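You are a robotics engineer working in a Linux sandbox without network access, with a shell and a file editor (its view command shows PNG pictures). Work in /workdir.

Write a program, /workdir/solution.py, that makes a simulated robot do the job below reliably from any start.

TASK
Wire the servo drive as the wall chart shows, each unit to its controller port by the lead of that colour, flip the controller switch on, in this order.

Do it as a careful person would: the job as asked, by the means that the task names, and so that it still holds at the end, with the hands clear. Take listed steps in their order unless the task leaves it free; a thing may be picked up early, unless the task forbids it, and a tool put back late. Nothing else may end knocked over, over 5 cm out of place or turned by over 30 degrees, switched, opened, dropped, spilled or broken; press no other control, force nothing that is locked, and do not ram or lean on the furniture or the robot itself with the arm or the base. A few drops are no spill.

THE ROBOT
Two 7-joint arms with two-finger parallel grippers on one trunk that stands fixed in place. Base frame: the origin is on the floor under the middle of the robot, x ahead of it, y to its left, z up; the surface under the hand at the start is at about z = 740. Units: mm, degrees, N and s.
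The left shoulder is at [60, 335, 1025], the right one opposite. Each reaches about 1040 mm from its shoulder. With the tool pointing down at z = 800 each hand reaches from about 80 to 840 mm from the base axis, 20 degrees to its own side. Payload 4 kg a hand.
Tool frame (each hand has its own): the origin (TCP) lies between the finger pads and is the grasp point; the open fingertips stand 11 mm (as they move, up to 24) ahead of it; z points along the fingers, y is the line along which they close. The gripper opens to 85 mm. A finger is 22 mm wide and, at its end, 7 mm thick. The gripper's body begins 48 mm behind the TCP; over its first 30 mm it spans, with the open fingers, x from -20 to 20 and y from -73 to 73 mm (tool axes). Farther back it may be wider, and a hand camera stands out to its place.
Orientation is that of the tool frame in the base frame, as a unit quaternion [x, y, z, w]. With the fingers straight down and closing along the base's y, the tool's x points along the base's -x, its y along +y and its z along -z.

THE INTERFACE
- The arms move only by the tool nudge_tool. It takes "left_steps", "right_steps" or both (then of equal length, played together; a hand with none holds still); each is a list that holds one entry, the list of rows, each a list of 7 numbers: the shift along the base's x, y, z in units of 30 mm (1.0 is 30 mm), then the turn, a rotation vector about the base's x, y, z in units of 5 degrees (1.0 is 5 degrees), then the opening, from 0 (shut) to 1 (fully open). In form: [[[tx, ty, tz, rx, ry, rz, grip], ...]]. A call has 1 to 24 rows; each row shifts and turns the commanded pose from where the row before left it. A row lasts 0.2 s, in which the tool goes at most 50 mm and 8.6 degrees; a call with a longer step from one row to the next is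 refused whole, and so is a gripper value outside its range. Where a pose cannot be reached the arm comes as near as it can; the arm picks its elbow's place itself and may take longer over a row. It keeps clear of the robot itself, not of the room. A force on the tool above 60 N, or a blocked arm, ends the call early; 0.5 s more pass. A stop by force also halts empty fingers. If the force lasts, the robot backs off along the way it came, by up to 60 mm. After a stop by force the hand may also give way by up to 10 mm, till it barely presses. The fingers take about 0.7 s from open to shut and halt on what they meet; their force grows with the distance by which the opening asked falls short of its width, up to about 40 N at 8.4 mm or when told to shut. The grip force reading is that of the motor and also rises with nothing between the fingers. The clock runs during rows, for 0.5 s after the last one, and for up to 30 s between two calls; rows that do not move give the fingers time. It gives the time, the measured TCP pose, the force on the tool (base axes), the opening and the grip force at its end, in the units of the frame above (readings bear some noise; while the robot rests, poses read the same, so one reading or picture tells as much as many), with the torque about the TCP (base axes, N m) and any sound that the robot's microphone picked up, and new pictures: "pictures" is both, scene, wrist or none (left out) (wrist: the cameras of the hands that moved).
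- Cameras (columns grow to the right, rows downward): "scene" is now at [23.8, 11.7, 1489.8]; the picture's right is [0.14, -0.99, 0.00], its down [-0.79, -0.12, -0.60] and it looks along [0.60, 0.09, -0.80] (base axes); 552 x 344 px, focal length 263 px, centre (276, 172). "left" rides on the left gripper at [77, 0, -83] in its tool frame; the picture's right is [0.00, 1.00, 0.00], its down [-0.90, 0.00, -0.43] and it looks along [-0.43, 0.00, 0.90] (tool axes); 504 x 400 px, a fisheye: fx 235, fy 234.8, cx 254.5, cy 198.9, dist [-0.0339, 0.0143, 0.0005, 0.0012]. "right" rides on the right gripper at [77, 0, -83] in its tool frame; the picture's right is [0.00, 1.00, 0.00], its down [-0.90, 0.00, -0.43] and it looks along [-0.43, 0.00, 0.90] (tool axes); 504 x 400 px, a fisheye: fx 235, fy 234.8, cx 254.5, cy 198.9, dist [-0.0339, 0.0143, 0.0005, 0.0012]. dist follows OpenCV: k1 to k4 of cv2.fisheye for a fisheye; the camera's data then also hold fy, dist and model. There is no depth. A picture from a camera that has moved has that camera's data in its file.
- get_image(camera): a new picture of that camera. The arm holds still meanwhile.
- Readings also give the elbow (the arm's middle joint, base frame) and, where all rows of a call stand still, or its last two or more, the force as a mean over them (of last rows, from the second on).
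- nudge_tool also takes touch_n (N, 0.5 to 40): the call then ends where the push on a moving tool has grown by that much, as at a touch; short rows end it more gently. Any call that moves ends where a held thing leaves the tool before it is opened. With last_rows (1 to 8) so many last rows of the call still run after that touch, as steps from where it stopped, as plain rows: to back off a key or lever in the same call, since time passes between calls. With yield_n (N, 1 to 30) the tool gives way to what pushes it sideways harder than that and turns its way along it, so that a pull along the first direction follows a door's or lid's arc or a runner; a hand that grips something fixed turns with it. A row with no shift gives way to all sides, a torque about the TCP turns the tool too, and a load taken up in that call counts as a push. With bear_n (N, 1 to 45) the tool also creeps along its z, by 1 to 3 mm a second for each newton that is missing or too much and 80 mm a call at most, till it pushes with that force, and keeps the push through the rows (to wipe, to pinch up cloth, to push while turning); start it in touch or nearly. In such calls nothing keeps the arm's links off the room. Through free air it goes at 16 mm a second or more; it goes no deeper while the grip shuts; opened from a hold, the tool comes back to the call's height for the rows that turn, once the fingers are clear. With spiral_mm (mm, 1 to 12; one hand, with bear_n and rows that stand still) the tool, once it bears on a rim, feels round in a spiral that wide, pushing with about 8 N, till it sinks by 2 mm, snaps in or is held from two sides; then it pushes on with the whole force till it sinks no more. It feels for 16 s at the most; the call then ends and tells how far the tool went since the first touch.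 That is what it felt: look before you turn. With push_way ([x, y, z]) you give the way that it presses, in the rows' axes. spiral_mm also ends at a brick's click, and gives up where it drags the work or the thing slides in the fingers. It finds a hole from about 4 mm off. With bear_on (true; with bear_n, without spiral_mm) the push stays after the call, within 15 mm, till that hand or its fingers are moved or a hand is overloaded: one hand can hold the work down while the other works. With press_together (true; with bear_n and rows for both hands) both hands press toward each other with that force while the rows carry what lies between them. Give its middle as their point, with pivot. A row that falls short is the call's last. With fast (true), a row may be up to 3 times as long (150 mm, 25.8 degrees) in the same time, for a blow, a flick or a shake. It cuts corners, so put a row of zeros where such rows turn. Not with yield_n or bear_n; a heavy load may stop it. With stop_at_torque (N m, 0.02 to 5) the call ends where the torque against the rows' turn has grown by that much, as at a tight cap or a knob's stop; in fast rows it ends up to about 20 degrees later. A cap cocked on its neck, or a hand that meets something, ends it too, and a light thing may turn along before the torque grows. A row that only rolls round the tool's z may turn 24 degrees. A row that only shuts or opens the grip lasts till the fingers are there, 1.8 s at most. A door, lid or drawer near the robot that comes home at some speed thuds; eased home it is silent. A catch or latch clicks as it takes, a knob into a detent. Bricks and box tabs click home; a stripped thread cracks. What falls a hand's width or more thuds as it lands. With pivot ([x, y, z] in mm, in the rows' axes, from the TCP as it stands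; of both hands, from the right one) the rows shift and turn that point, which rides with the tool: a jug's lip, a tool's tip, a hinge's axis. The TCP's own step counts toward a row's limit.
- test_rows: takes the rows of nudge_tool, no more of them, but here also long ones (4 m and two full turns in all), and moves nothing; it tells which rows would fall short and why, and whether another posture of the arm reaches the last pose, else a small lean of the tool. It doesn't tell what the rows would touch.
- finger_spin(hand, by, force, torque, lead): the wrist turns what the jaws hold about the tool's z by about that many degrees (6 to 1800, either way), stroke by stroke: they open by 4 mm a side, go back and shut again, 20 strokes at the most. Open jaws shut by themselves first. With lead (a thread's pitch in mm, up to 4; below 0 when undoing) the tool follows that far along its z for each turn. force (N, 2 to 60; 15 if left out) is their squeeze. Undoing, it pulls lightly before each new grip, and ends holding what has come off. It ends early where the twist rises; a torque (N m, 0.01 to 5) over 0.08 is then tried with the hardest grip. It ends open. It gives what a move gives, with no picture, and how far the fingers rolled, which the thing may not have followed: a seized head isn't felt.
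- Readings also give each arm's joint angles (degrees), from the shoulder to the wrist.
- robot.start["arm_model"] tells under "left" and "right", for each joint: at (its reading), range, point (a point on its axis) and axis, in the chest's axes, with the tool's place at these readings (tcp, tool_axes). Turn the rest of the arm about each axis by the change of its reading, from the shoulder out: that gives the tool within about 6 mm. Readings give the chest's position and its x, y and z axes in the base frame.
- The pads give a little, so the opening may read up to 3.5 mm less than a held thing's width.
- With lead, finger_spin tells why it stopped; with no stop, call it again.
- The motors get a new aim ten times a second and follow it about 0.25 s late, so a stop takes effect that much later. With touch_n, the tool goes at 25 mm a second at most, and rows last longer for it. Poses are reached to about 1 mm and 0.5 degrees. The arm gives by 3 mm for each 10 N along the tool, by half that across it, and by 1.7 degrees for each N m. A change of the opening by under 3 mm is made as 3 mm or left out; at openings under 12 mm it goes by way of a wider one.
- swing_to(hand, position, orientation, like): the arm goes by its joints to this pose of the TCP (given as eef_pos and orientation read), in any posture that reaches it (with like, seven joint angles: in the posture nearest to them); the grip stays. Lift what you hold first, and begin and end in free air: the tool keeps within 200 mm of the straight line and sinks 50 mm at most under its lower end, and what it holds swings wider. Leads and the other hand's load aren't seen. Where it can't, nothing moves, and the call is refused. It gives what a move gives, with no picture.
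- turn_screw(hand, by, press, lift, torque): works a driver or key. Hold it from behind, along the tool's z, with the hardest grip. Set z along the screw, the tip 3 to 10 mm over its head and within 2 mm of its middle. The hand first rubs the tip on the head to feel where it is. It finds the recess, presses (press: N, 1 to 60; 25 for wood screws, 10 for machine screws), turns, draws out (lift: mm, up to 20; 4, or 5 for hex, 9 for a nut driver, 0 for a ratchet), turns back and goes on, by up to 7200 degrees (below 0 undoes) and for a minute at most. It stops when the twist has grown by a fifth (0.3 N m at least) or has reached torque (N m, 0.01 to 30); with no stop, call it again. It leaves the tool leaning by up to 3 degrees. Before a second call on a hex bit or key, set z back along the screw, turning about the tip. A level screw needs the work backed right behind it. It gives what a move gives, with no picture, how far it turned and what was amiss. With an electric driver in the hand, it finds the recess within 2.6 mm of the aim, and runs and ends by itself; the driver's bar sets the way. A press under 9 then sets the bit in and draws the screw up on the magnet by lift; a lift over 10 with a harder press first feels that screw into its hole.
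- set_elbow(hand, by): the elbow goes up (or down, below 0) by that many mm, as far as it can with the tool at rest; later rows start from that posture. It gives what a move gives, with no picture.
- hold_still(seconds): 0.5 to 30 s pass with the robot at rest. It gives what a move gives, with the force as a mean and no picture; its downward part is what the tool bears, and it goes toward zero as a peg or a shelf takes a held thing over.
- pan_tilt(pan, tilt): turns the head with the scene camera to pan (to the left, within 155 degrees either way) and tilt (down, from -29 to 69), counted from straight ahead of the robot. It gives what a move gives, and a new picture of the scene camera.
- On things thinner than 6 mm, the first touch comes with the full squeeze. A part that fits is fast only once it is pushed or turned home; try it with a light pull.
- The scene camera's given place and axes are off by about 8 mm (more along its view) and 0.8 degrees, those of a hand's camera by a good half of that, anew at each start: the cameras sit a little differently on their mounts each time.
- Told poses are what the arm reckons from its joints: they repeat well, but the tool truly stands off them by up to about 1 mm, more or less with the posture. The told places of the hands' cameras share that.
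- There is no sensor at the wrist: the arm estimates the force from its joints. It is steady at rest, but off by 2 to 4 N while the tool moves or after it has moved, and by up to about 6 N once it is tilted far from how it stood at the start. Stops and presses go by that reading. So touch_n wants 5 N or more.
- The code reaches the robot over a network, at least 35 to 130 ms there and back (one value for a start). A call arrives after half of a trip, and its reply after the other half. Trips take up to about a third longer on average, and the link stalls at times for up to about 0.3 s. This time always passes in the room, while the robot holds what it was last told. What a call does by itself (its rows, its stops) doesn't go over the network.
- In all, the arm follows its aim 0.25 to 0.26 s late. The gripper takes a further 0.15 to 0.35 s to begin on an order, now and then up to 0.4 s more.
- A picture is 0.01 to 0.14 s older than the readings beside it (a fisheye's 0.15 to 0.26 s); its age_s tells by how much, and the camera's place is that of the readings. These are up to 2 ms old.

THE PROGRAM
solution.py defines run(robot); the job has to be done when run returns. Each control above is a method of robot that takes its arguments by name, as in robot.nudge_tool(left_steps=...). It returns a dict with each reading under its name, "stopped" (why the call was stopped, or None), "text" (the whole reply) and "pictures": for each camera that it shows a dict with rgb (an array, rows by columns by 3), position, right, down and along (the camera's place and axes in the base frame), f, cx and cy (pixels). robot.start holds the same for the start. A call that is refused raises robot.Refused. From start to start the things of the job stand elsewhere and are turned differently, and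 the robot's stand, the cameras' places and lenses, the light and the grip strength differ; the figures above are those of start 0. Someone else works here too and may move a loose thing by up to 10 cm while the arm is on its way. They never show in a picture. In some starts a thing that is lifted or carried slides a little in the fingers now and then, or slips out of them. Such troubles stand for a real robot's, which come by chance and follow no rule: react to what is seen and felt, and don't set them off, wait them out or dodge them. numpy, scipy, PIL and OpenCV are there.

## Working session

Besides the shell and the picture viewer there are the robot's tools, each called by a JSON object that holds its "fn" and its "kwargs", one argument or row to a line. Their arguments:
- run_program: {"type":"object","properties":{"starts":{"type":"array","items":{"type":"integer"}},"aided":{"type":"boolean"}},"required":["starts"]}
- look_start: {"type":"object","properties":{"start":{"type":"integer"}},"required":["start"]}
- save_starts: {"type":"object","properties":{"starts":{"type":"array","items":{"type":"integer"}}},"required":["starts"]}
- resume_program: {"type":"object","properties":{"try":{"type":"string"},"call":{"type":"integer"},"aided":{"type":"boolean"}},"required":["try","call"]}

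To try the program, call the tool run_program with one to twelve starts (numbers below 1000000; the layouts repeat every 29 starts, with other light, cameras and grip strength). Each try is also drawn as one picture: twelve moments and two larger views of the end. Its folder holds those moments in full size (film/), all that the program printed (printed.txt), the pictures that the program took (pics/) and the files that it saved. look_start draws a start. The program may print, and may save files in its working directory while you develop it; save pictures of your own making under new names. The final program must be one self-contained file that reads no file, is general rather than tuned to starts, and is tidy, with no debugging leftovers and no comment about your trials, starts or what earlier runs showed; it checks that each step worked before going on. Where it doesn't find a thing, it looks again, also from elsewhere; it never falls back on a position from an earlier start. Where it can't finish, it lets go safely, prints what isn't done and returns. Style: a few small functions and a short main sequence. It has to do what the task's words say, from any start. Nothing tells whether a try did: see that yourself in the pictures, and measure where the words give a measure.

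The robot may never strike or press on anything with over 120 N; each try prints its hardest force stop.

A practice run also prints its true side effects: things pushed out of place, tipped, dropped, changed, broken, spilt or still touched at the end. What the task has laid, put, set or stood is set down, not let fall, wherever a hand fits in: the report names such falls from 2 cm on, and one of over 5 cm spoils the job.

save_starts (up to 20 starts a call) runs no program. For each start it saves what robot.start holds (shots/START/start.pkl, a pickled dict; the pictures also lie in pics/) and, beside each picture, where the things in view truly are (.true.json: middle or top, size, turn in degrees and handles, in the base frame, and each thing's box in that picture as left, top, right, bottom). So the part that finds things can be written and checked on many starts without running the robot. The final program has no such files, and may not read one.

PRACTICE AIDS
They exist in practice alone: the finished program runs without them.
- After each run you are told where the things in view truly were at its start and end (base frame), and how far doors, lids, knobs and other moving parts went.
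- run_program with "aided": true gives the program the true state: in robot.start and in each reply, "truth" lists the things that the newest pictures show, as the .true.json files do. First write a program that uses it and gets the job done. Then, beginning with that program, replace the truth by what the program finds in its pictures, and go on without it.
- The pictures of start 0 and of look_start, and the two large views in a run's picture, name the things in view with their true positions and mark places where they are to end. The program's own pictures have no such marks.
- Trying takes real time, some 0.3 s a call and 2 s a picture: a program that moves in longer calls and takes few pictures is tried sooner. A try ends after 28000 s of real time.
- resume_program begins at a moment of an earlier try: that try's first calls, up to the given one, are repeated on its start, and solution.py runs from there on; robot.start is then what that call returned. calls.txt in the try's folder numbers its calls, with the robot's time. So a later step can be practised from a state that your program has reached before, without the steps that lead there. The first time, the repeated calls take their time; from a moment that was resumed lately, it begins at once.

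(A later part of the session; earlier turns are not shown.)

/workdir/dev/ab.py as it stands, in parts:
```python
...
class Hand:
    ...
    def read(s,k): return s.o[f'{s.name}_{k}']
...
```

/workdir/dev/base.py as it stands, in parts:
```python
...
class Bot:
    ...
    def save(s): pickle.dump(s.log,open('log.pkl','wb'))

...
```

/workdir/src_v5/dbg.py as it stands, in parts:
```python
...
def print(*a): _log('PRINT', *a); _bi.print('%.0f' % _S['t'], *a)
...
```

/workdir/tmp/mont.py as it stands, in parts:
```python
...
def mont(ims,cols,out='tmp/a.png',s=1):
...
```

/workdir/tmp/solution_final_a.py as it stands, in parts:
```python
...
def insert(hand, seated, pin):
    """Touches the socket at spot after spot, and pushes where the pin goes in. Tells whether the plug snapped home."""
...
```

View /workdir/tmp/f206.png

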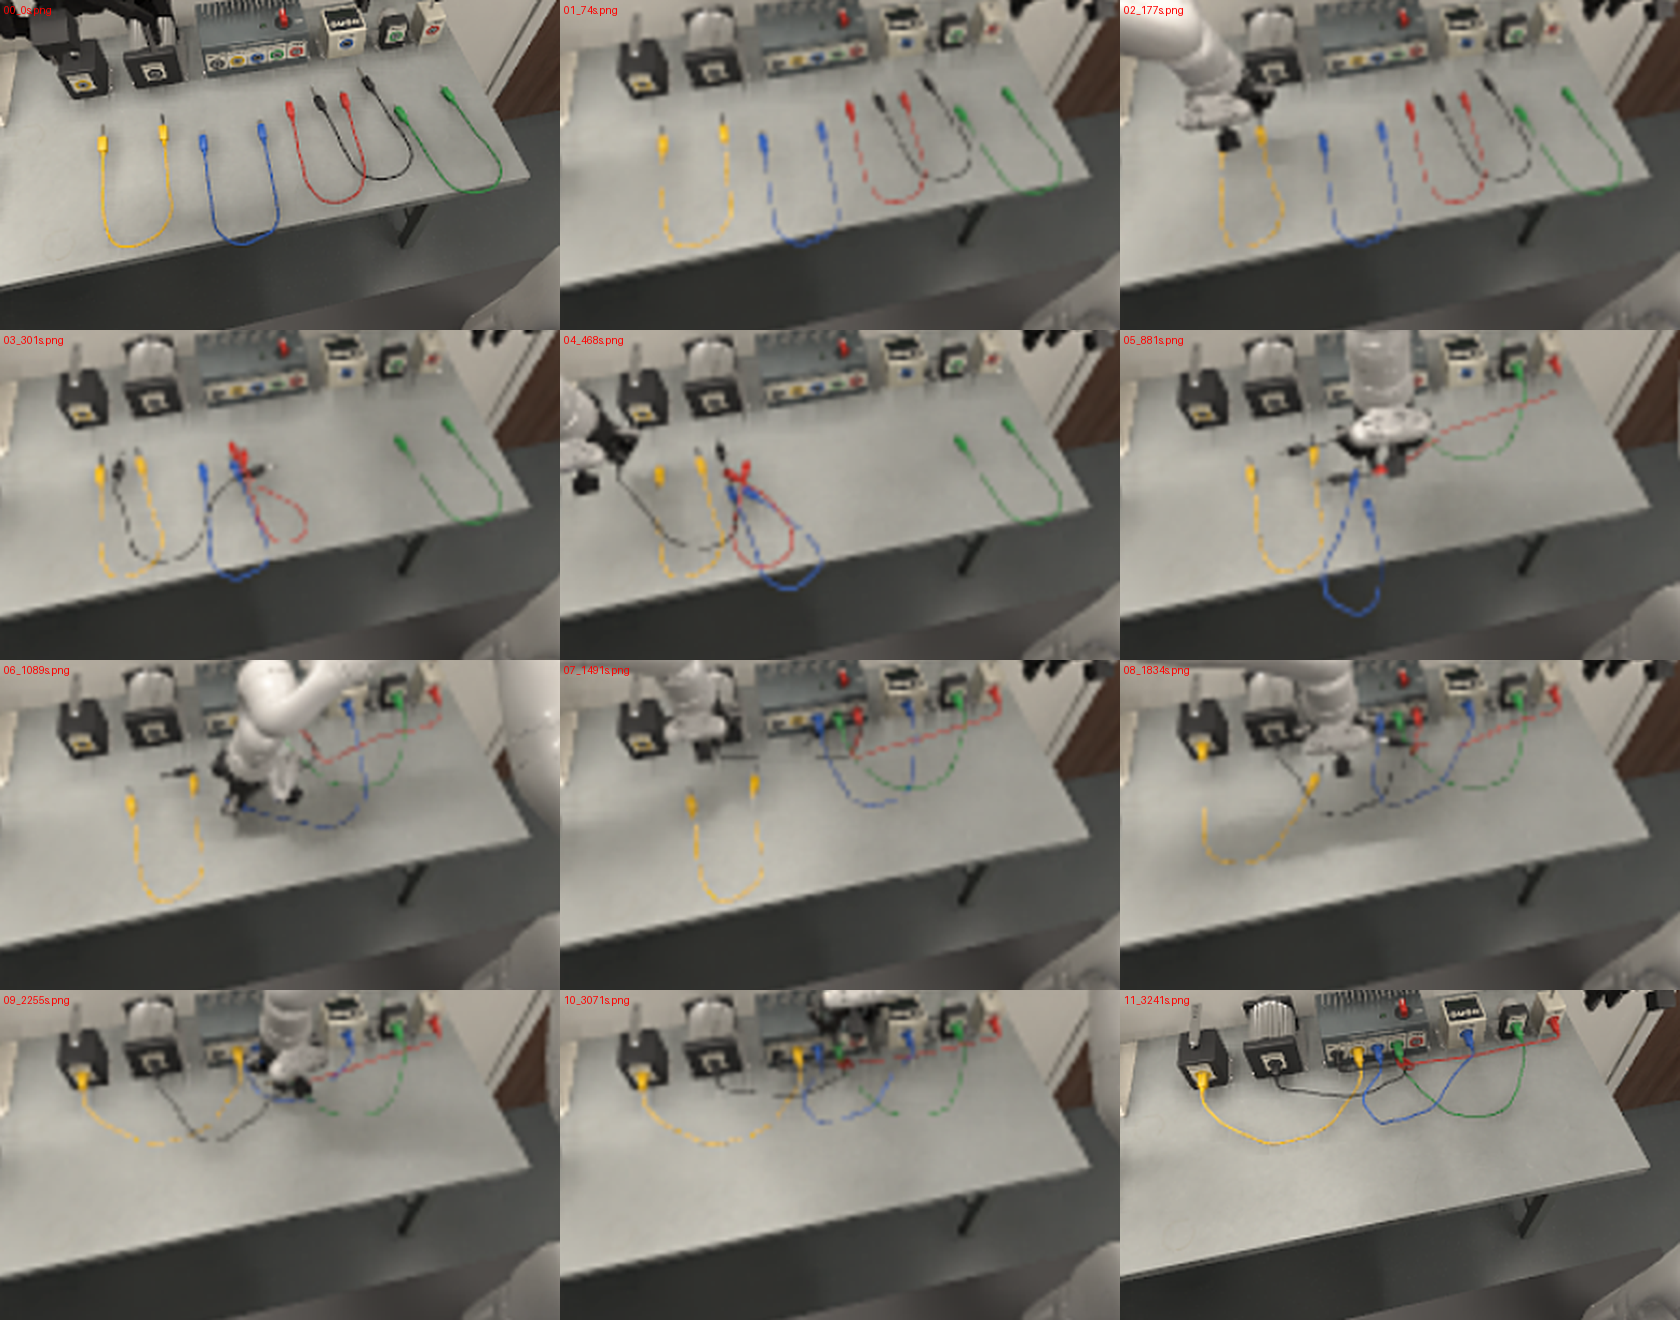

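```bash
cd /workdir && python3 - <<'E'
import glob, json, re
fs=sorted(glob.glob('runs/022_start206/pics/*.json'), key=lambda f:int(re.findall(r'(\d+)_',f.split('/')[-1])[0]))
print(len(fs)); print(open(fs[-1]).read()[:600])
for f in fs[-34:]:
    d=json.load(open(f)); print(f.split('/')[-1], [round(v) for v in d['position']], [round(v,2) for v in d['along']])
E
cat tmp/mont.py
```

```text
616
{"position": [507.4, -129.6, 950.1], "right": [-0.0003, 1.0, 0.0017], "down": [0.9021, -0.0005, 0.4315], "along": [0.4315, 0.0017, -0.9021], "f": 235.0, "cx": 254.5, "cy": 198.9, "fy": 234.8, "dist": [-0.0339, 0.0143, 0.0005, 0.0012], "model": "fisheye", "age_s": 0.192}
2487_left.json [480, 198, 999] [0.43, -0.0, -0.9]
2490_left.json [310, 284, 1000] [0.43, -0.0, -0.9]
2493_left.json [481, 371, 999] [0.43, -0.0, -0.9]
2498_right.json [490, -194, 924] [0.65, 0.0, -0.76]
2501_right.json [489, -65, 923] [0.65, 0.0, -0.76]
2504_right.json [509, -130, 952] [0.43, -0.0, -0.9]
2507_right.json [310, -61, 1000] [0.43, -0.0, -0.9]
2510_right.json [480, -147, 999] [0.43, -0.0, -0.9]
2513_right.json [309, -234, 1001] [0.43, 0.0, -0.9]
2516_right.json [480, -322, 1000] [0.43, 0.0, -0.9]
2519_right.json [310, -408, 1000] [0.43, 0.0, -0.9]
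2522_right.json [480, -494, 1000] [0.43, -0.0, -0.9]
2526_left.json [480, 24, 999] [0.43, 0.0, -0.9]
2529_left.json [311, 112, 1000] [0.43, 0.0, -0.91]
2532_left.json [481, 198, 998] [0.43, -0.0, -0.9]
2535_left.json [311, 284, 1000] [0.43, -0.0, -0.9]
2538_left.json [481, 371, 999] [0.43, -0.0, -0.9]
2543_right.json [489, -194, 924] [0.65, 0.0, -0.76]
2546_right.json [489, -64, 922] [0.65, 0.0, -0.76]
2549_right.json [508, -129, 950] [0.43, 0.0, -0.9]
2552_right.json [310, -61, 1000] [0.43, 0.0, -0.9]
2555_right.json [480, -149, 1001] [0.43, 0.0, -0.9]
2558_right.json [309, -234, 1000] [0.43, 0.0, -0.9]
2561_right.json [481, -322, 1000] [0.43, 0.0, -0.9]
2564_right.json [310, -407, 1000] [0.43, -0.0, -0.9]
2567_right.json [480, -494, 999] [0.43, -0.0, -0.9]
2571_left.json [481, 25, 999] [0.43, 0.0, -0.9]
2574_left.json [310, 112, 1000] [0.43, -0.0, -0.9]
2577_left.json [481, 199, 999] [0.43, -0.01, -0.9]
2580_left.json [310, 285, 1000] [0.43, -0.01, -0.9]
2583_left.json [480, 370, 999] [0.43, -0.0, -0.9]
2588_right.json [489, -194, 921] [0.65, 0.0, -0.76]
2591_right.json [489, -65, 922] [0.65, 0.0, -0.76]
2594_right.json [507, -130, 950] [0.43, 0.0, -0.9]
import pickle,cv2,numpy as np,sys
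def mont(ims,cols,out='tmp/a.png',s=1):
    ims=[cv2.resize(np.ascontiguousarray(i),None,fx=s,fy=s,interpolation=cv2.INTER_AREA if s<1 else cv2.INTER_CUBIC) for i in ims]
    ims=[np.dstack([i]*3) if i.ndim==2 else i for i in ims]
    ims=[(i.clip(0,1)*255).astype(np.uint8) if i.dtype!=np.uint8 else i for i in ims]
    h=max(i.shape[0] for i in ims); w=max(i.shape[1] for i in ims)
    M=np.zeros((-(-len(ims)//cols)*h,cols*w,3),np.uint8)
    for k,i in enumerate(ims): M[k//cols*h:k//cols*h+i.shape[0],k%cols*w:k%cols*w+i.shape[1]]=i
    cv2.imwrite(out,M[...,::-1])
```

View /workdir/runs/022_start211/film.png

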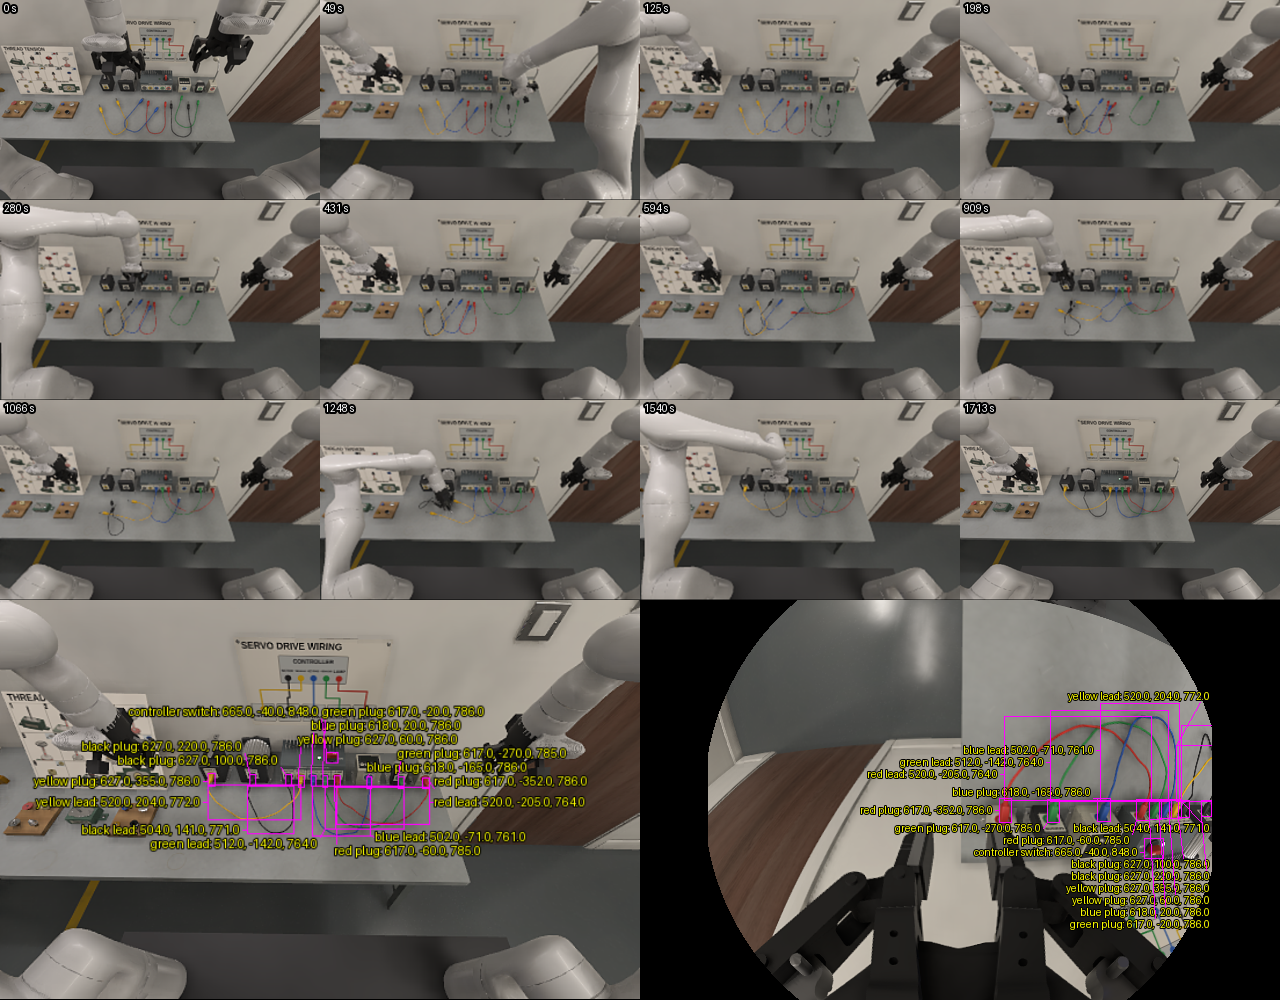

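```bash
cd /workdir && python3 - <<'E'
import sys; sys.path.insert(0,'tmp')
from mont import mont
import cv2
ims=[cv2.imread(f'runs/022_start206/pics/{n}.png')[20:260,90:420,::-1] for n in ('2588_right','2591_right','2594_right','2552_right')]
mont(ims,2,'tmp/k206.png',2.3)
E
```

```text
(no output)
```

View /workdir/tmp/k206.png

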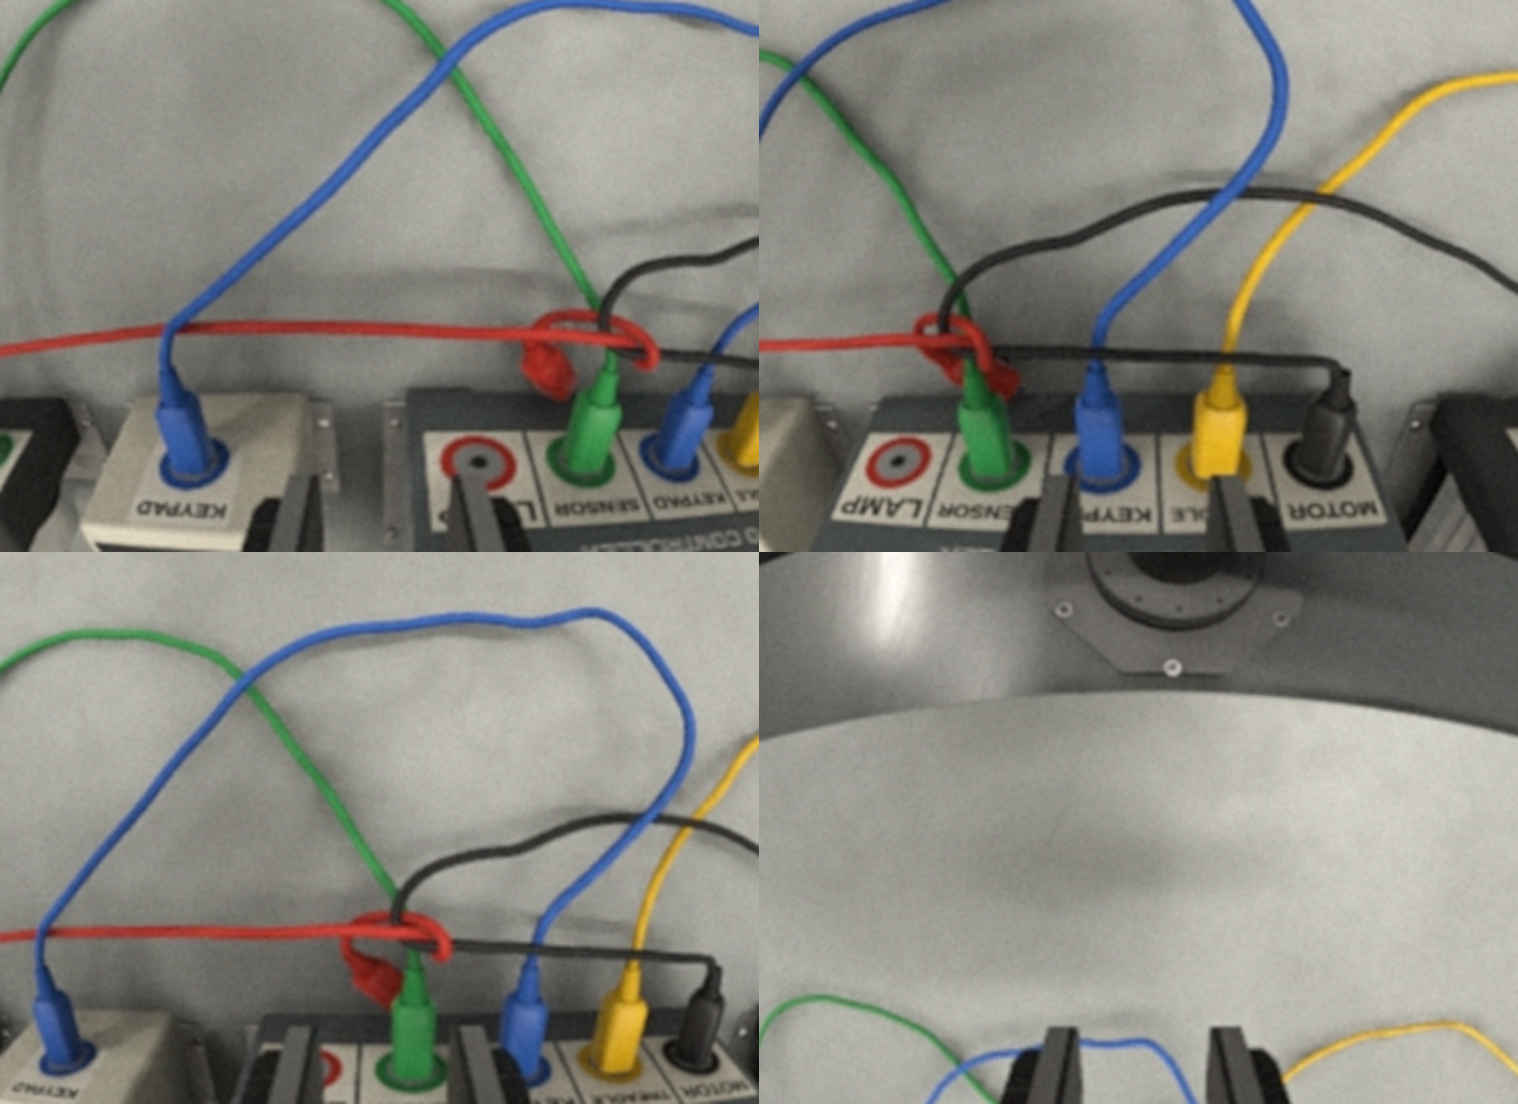

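```bash
cd /workdir && python3 - <<'E'
import glob,re,collections
rows=collections.defaultdict(list)
for d in sorted(glob.glob('runs/01[89]_start*')+glob.glob('runs/02[0-2]_start*')):
    s=int(d.split('start')[1]); p=open(d+'/printed.txt').read()
    t=open(d+'/calls.txt').read().strip().splitlines()[-1].split()[1]
    rows[s%29].append('%s/%d %.0fs room%d held%d%s'%(d[5:8],s,float(t),p.count('Making room'),p.count('held back'),' FAIL' if 'Not done' in p else ''))
for k in sorted(rows): print(k,' | '.join(rows[k]))
E
ls shots | tr '\n' ' '; ls shots/3 shots/3/pics 2>/dev/null
```

```text
0 019/116 1451s room0 held0 | 022/203 1654s room3 held0
1 019/117 1319s room0 held0 | 022/204 1439s room3 held0
2 019/118 1278s room0 held0 | 022/205 1502s room3 held0
3 019/119 2162s room0 held0 | 021/148 1566s room6 held0 | 022/206 3241s room19 held5 FAIL
4 019/120 1618s room0 held0 | 021/149 2000s room5 held0 | 022/207 1666s room4 held0
5 019/121 1372s room0 held0 | 022/208 1647s room1 held0
6 019/122 1348s room0 held0 | 022/209 1265s room1 held0
7 019/123 1478s room0 held0 | 022/210 1527s room3 held0
8 019/124 1721s room0 held0 | 021/153 1580s room3 held0 | 022/211 1713s room4 held0
9 020/125 1571s room0 held0 | 021/154 1683s room6 held0 | 022/212 1637s room7 held0
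10 020/126 1295s room0 held0 | 022/213 1294s room1 held1
11 020/127 1291s room0 held0 | 022/214 1617s room3 held0
12 020/128 1259s room0 held0
13 018/129 1675s room0 held0
14 020/130 1897s room0 held0 | 021/159 2515s room10 held0
15 020/131 1412s room0 held0
16 020/132 1922s room0 held0 | 021/161 1956s room7 held0
17 018/133 1912s room0 held0
18 020/134 98s room0 held0 FAIL | 021/134 1438s room1 held0
19 018/106 1914s room0 held1 FAIL | 019/135 2285s room0 held0 | 021/164 1678s room4 held0
20 018/107 94s room0 held0 FAIL | 019/136 1939s room0 held0 | 021/165 1510s room3 held0
21 018/108 1323s room0 held0 | 020/137 1444s room0 held0
22 018/109 1980s room0 held0 FAIL | 019/138 1343s room0 held0
23 018/110 1723s room0 held0 | 020/139 1925s room0 held1 | 021/168 1754s room6 held0
24 018/111 1309s room0 held0 | 020/140 1324s room0 held0
25 018/112 1878s room0 held0 | 020/141 2509s room0 held0 | 021/170 1648s room8 held0
26 018/113 1298s room0 held0 | 021/142 1182s room0 held0
27 018/114 1347s room0 held0
28 018/115 1380s room0 held0
0 1 10 11 12 13 14 15 16 17 18 19 2 20 21 22 23 24 25 26 27 28 3 4 5 6 7 8 9 shots/3:
pics
start.pkl

shots/3/pics:
000_left.json
000_left.png
000_left.true.json
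000_right.json
000_right.png
000_right.true.json
000_scene.json
000_scene.png
000_scene.true.json
```

```bash
cd /workdir && python3 - <<'E'
from PIL import Image, ImageDraw
import glob
out=Image.new('RGB',(3*600,4*300))
for i,s in enumerate(range(203,215)):
    im=Image.open(sorted(glob.glob(f'runs/022_start{s}/film/*.png'))[-1]).convert('RGB')
    c=im.crop((170,110,470,260)).resize((600,300),Image.LANCZOS)
    ImageDraw.Draw(c).text((4,4),str(s),fill=(255,0,0))
    out.paste(c,((i%3)*600,(i//3)*300))
out.save('tmp/ends022.png')
E
cmp solution.py runs/022_start214/solution.py && echo same; grep -c . solution.py; grep -n "#" solution.py
```

```text
same
787
69:# ---------------------------------------------------------------- pictures
128:# ---------------------------------------------------------------- sockets
236:# ---------------------------------------------------------------- leads
386:# ---------------------------------------------------------------- arms
577:# ---------------------------------------------------------------- handling
846:# ---------------------------------------------------------------- the job
```

View /workdir/tmp/ends022.png

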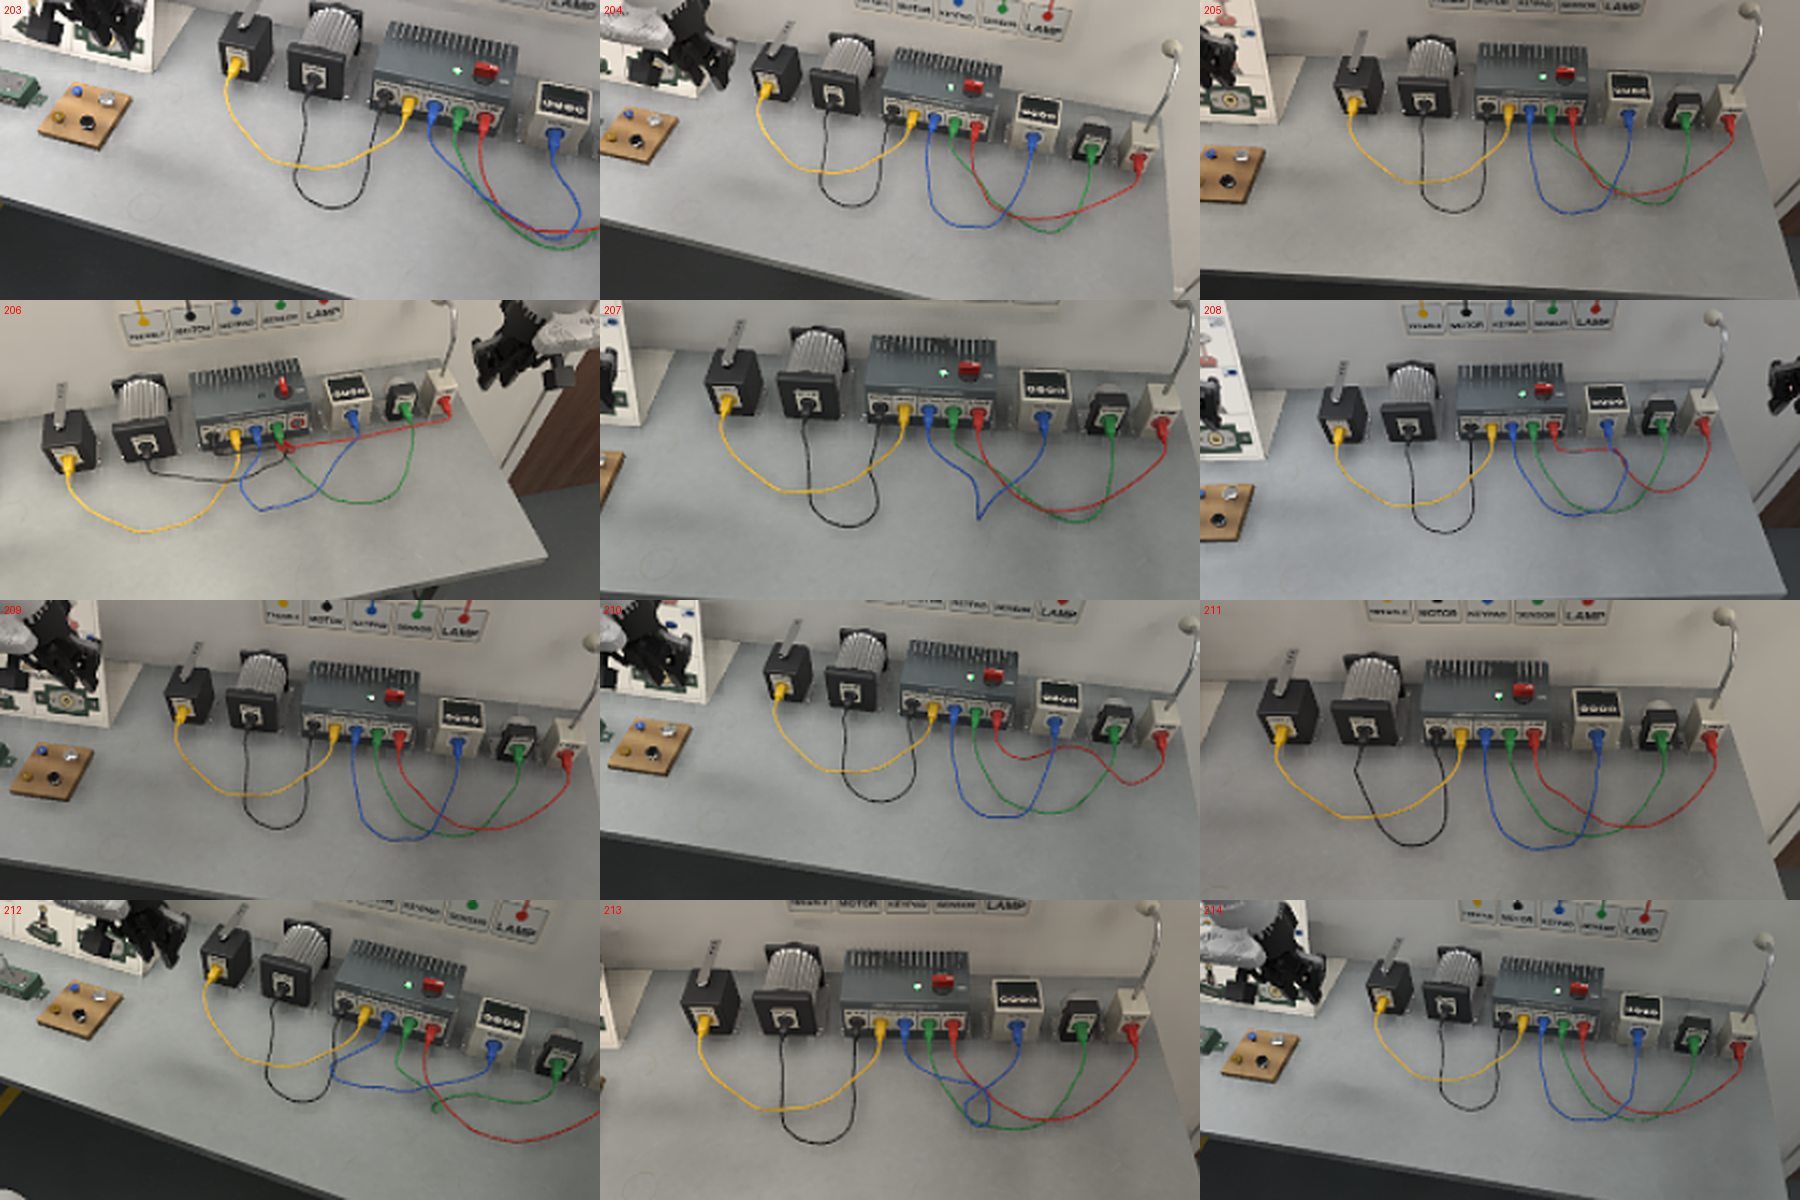

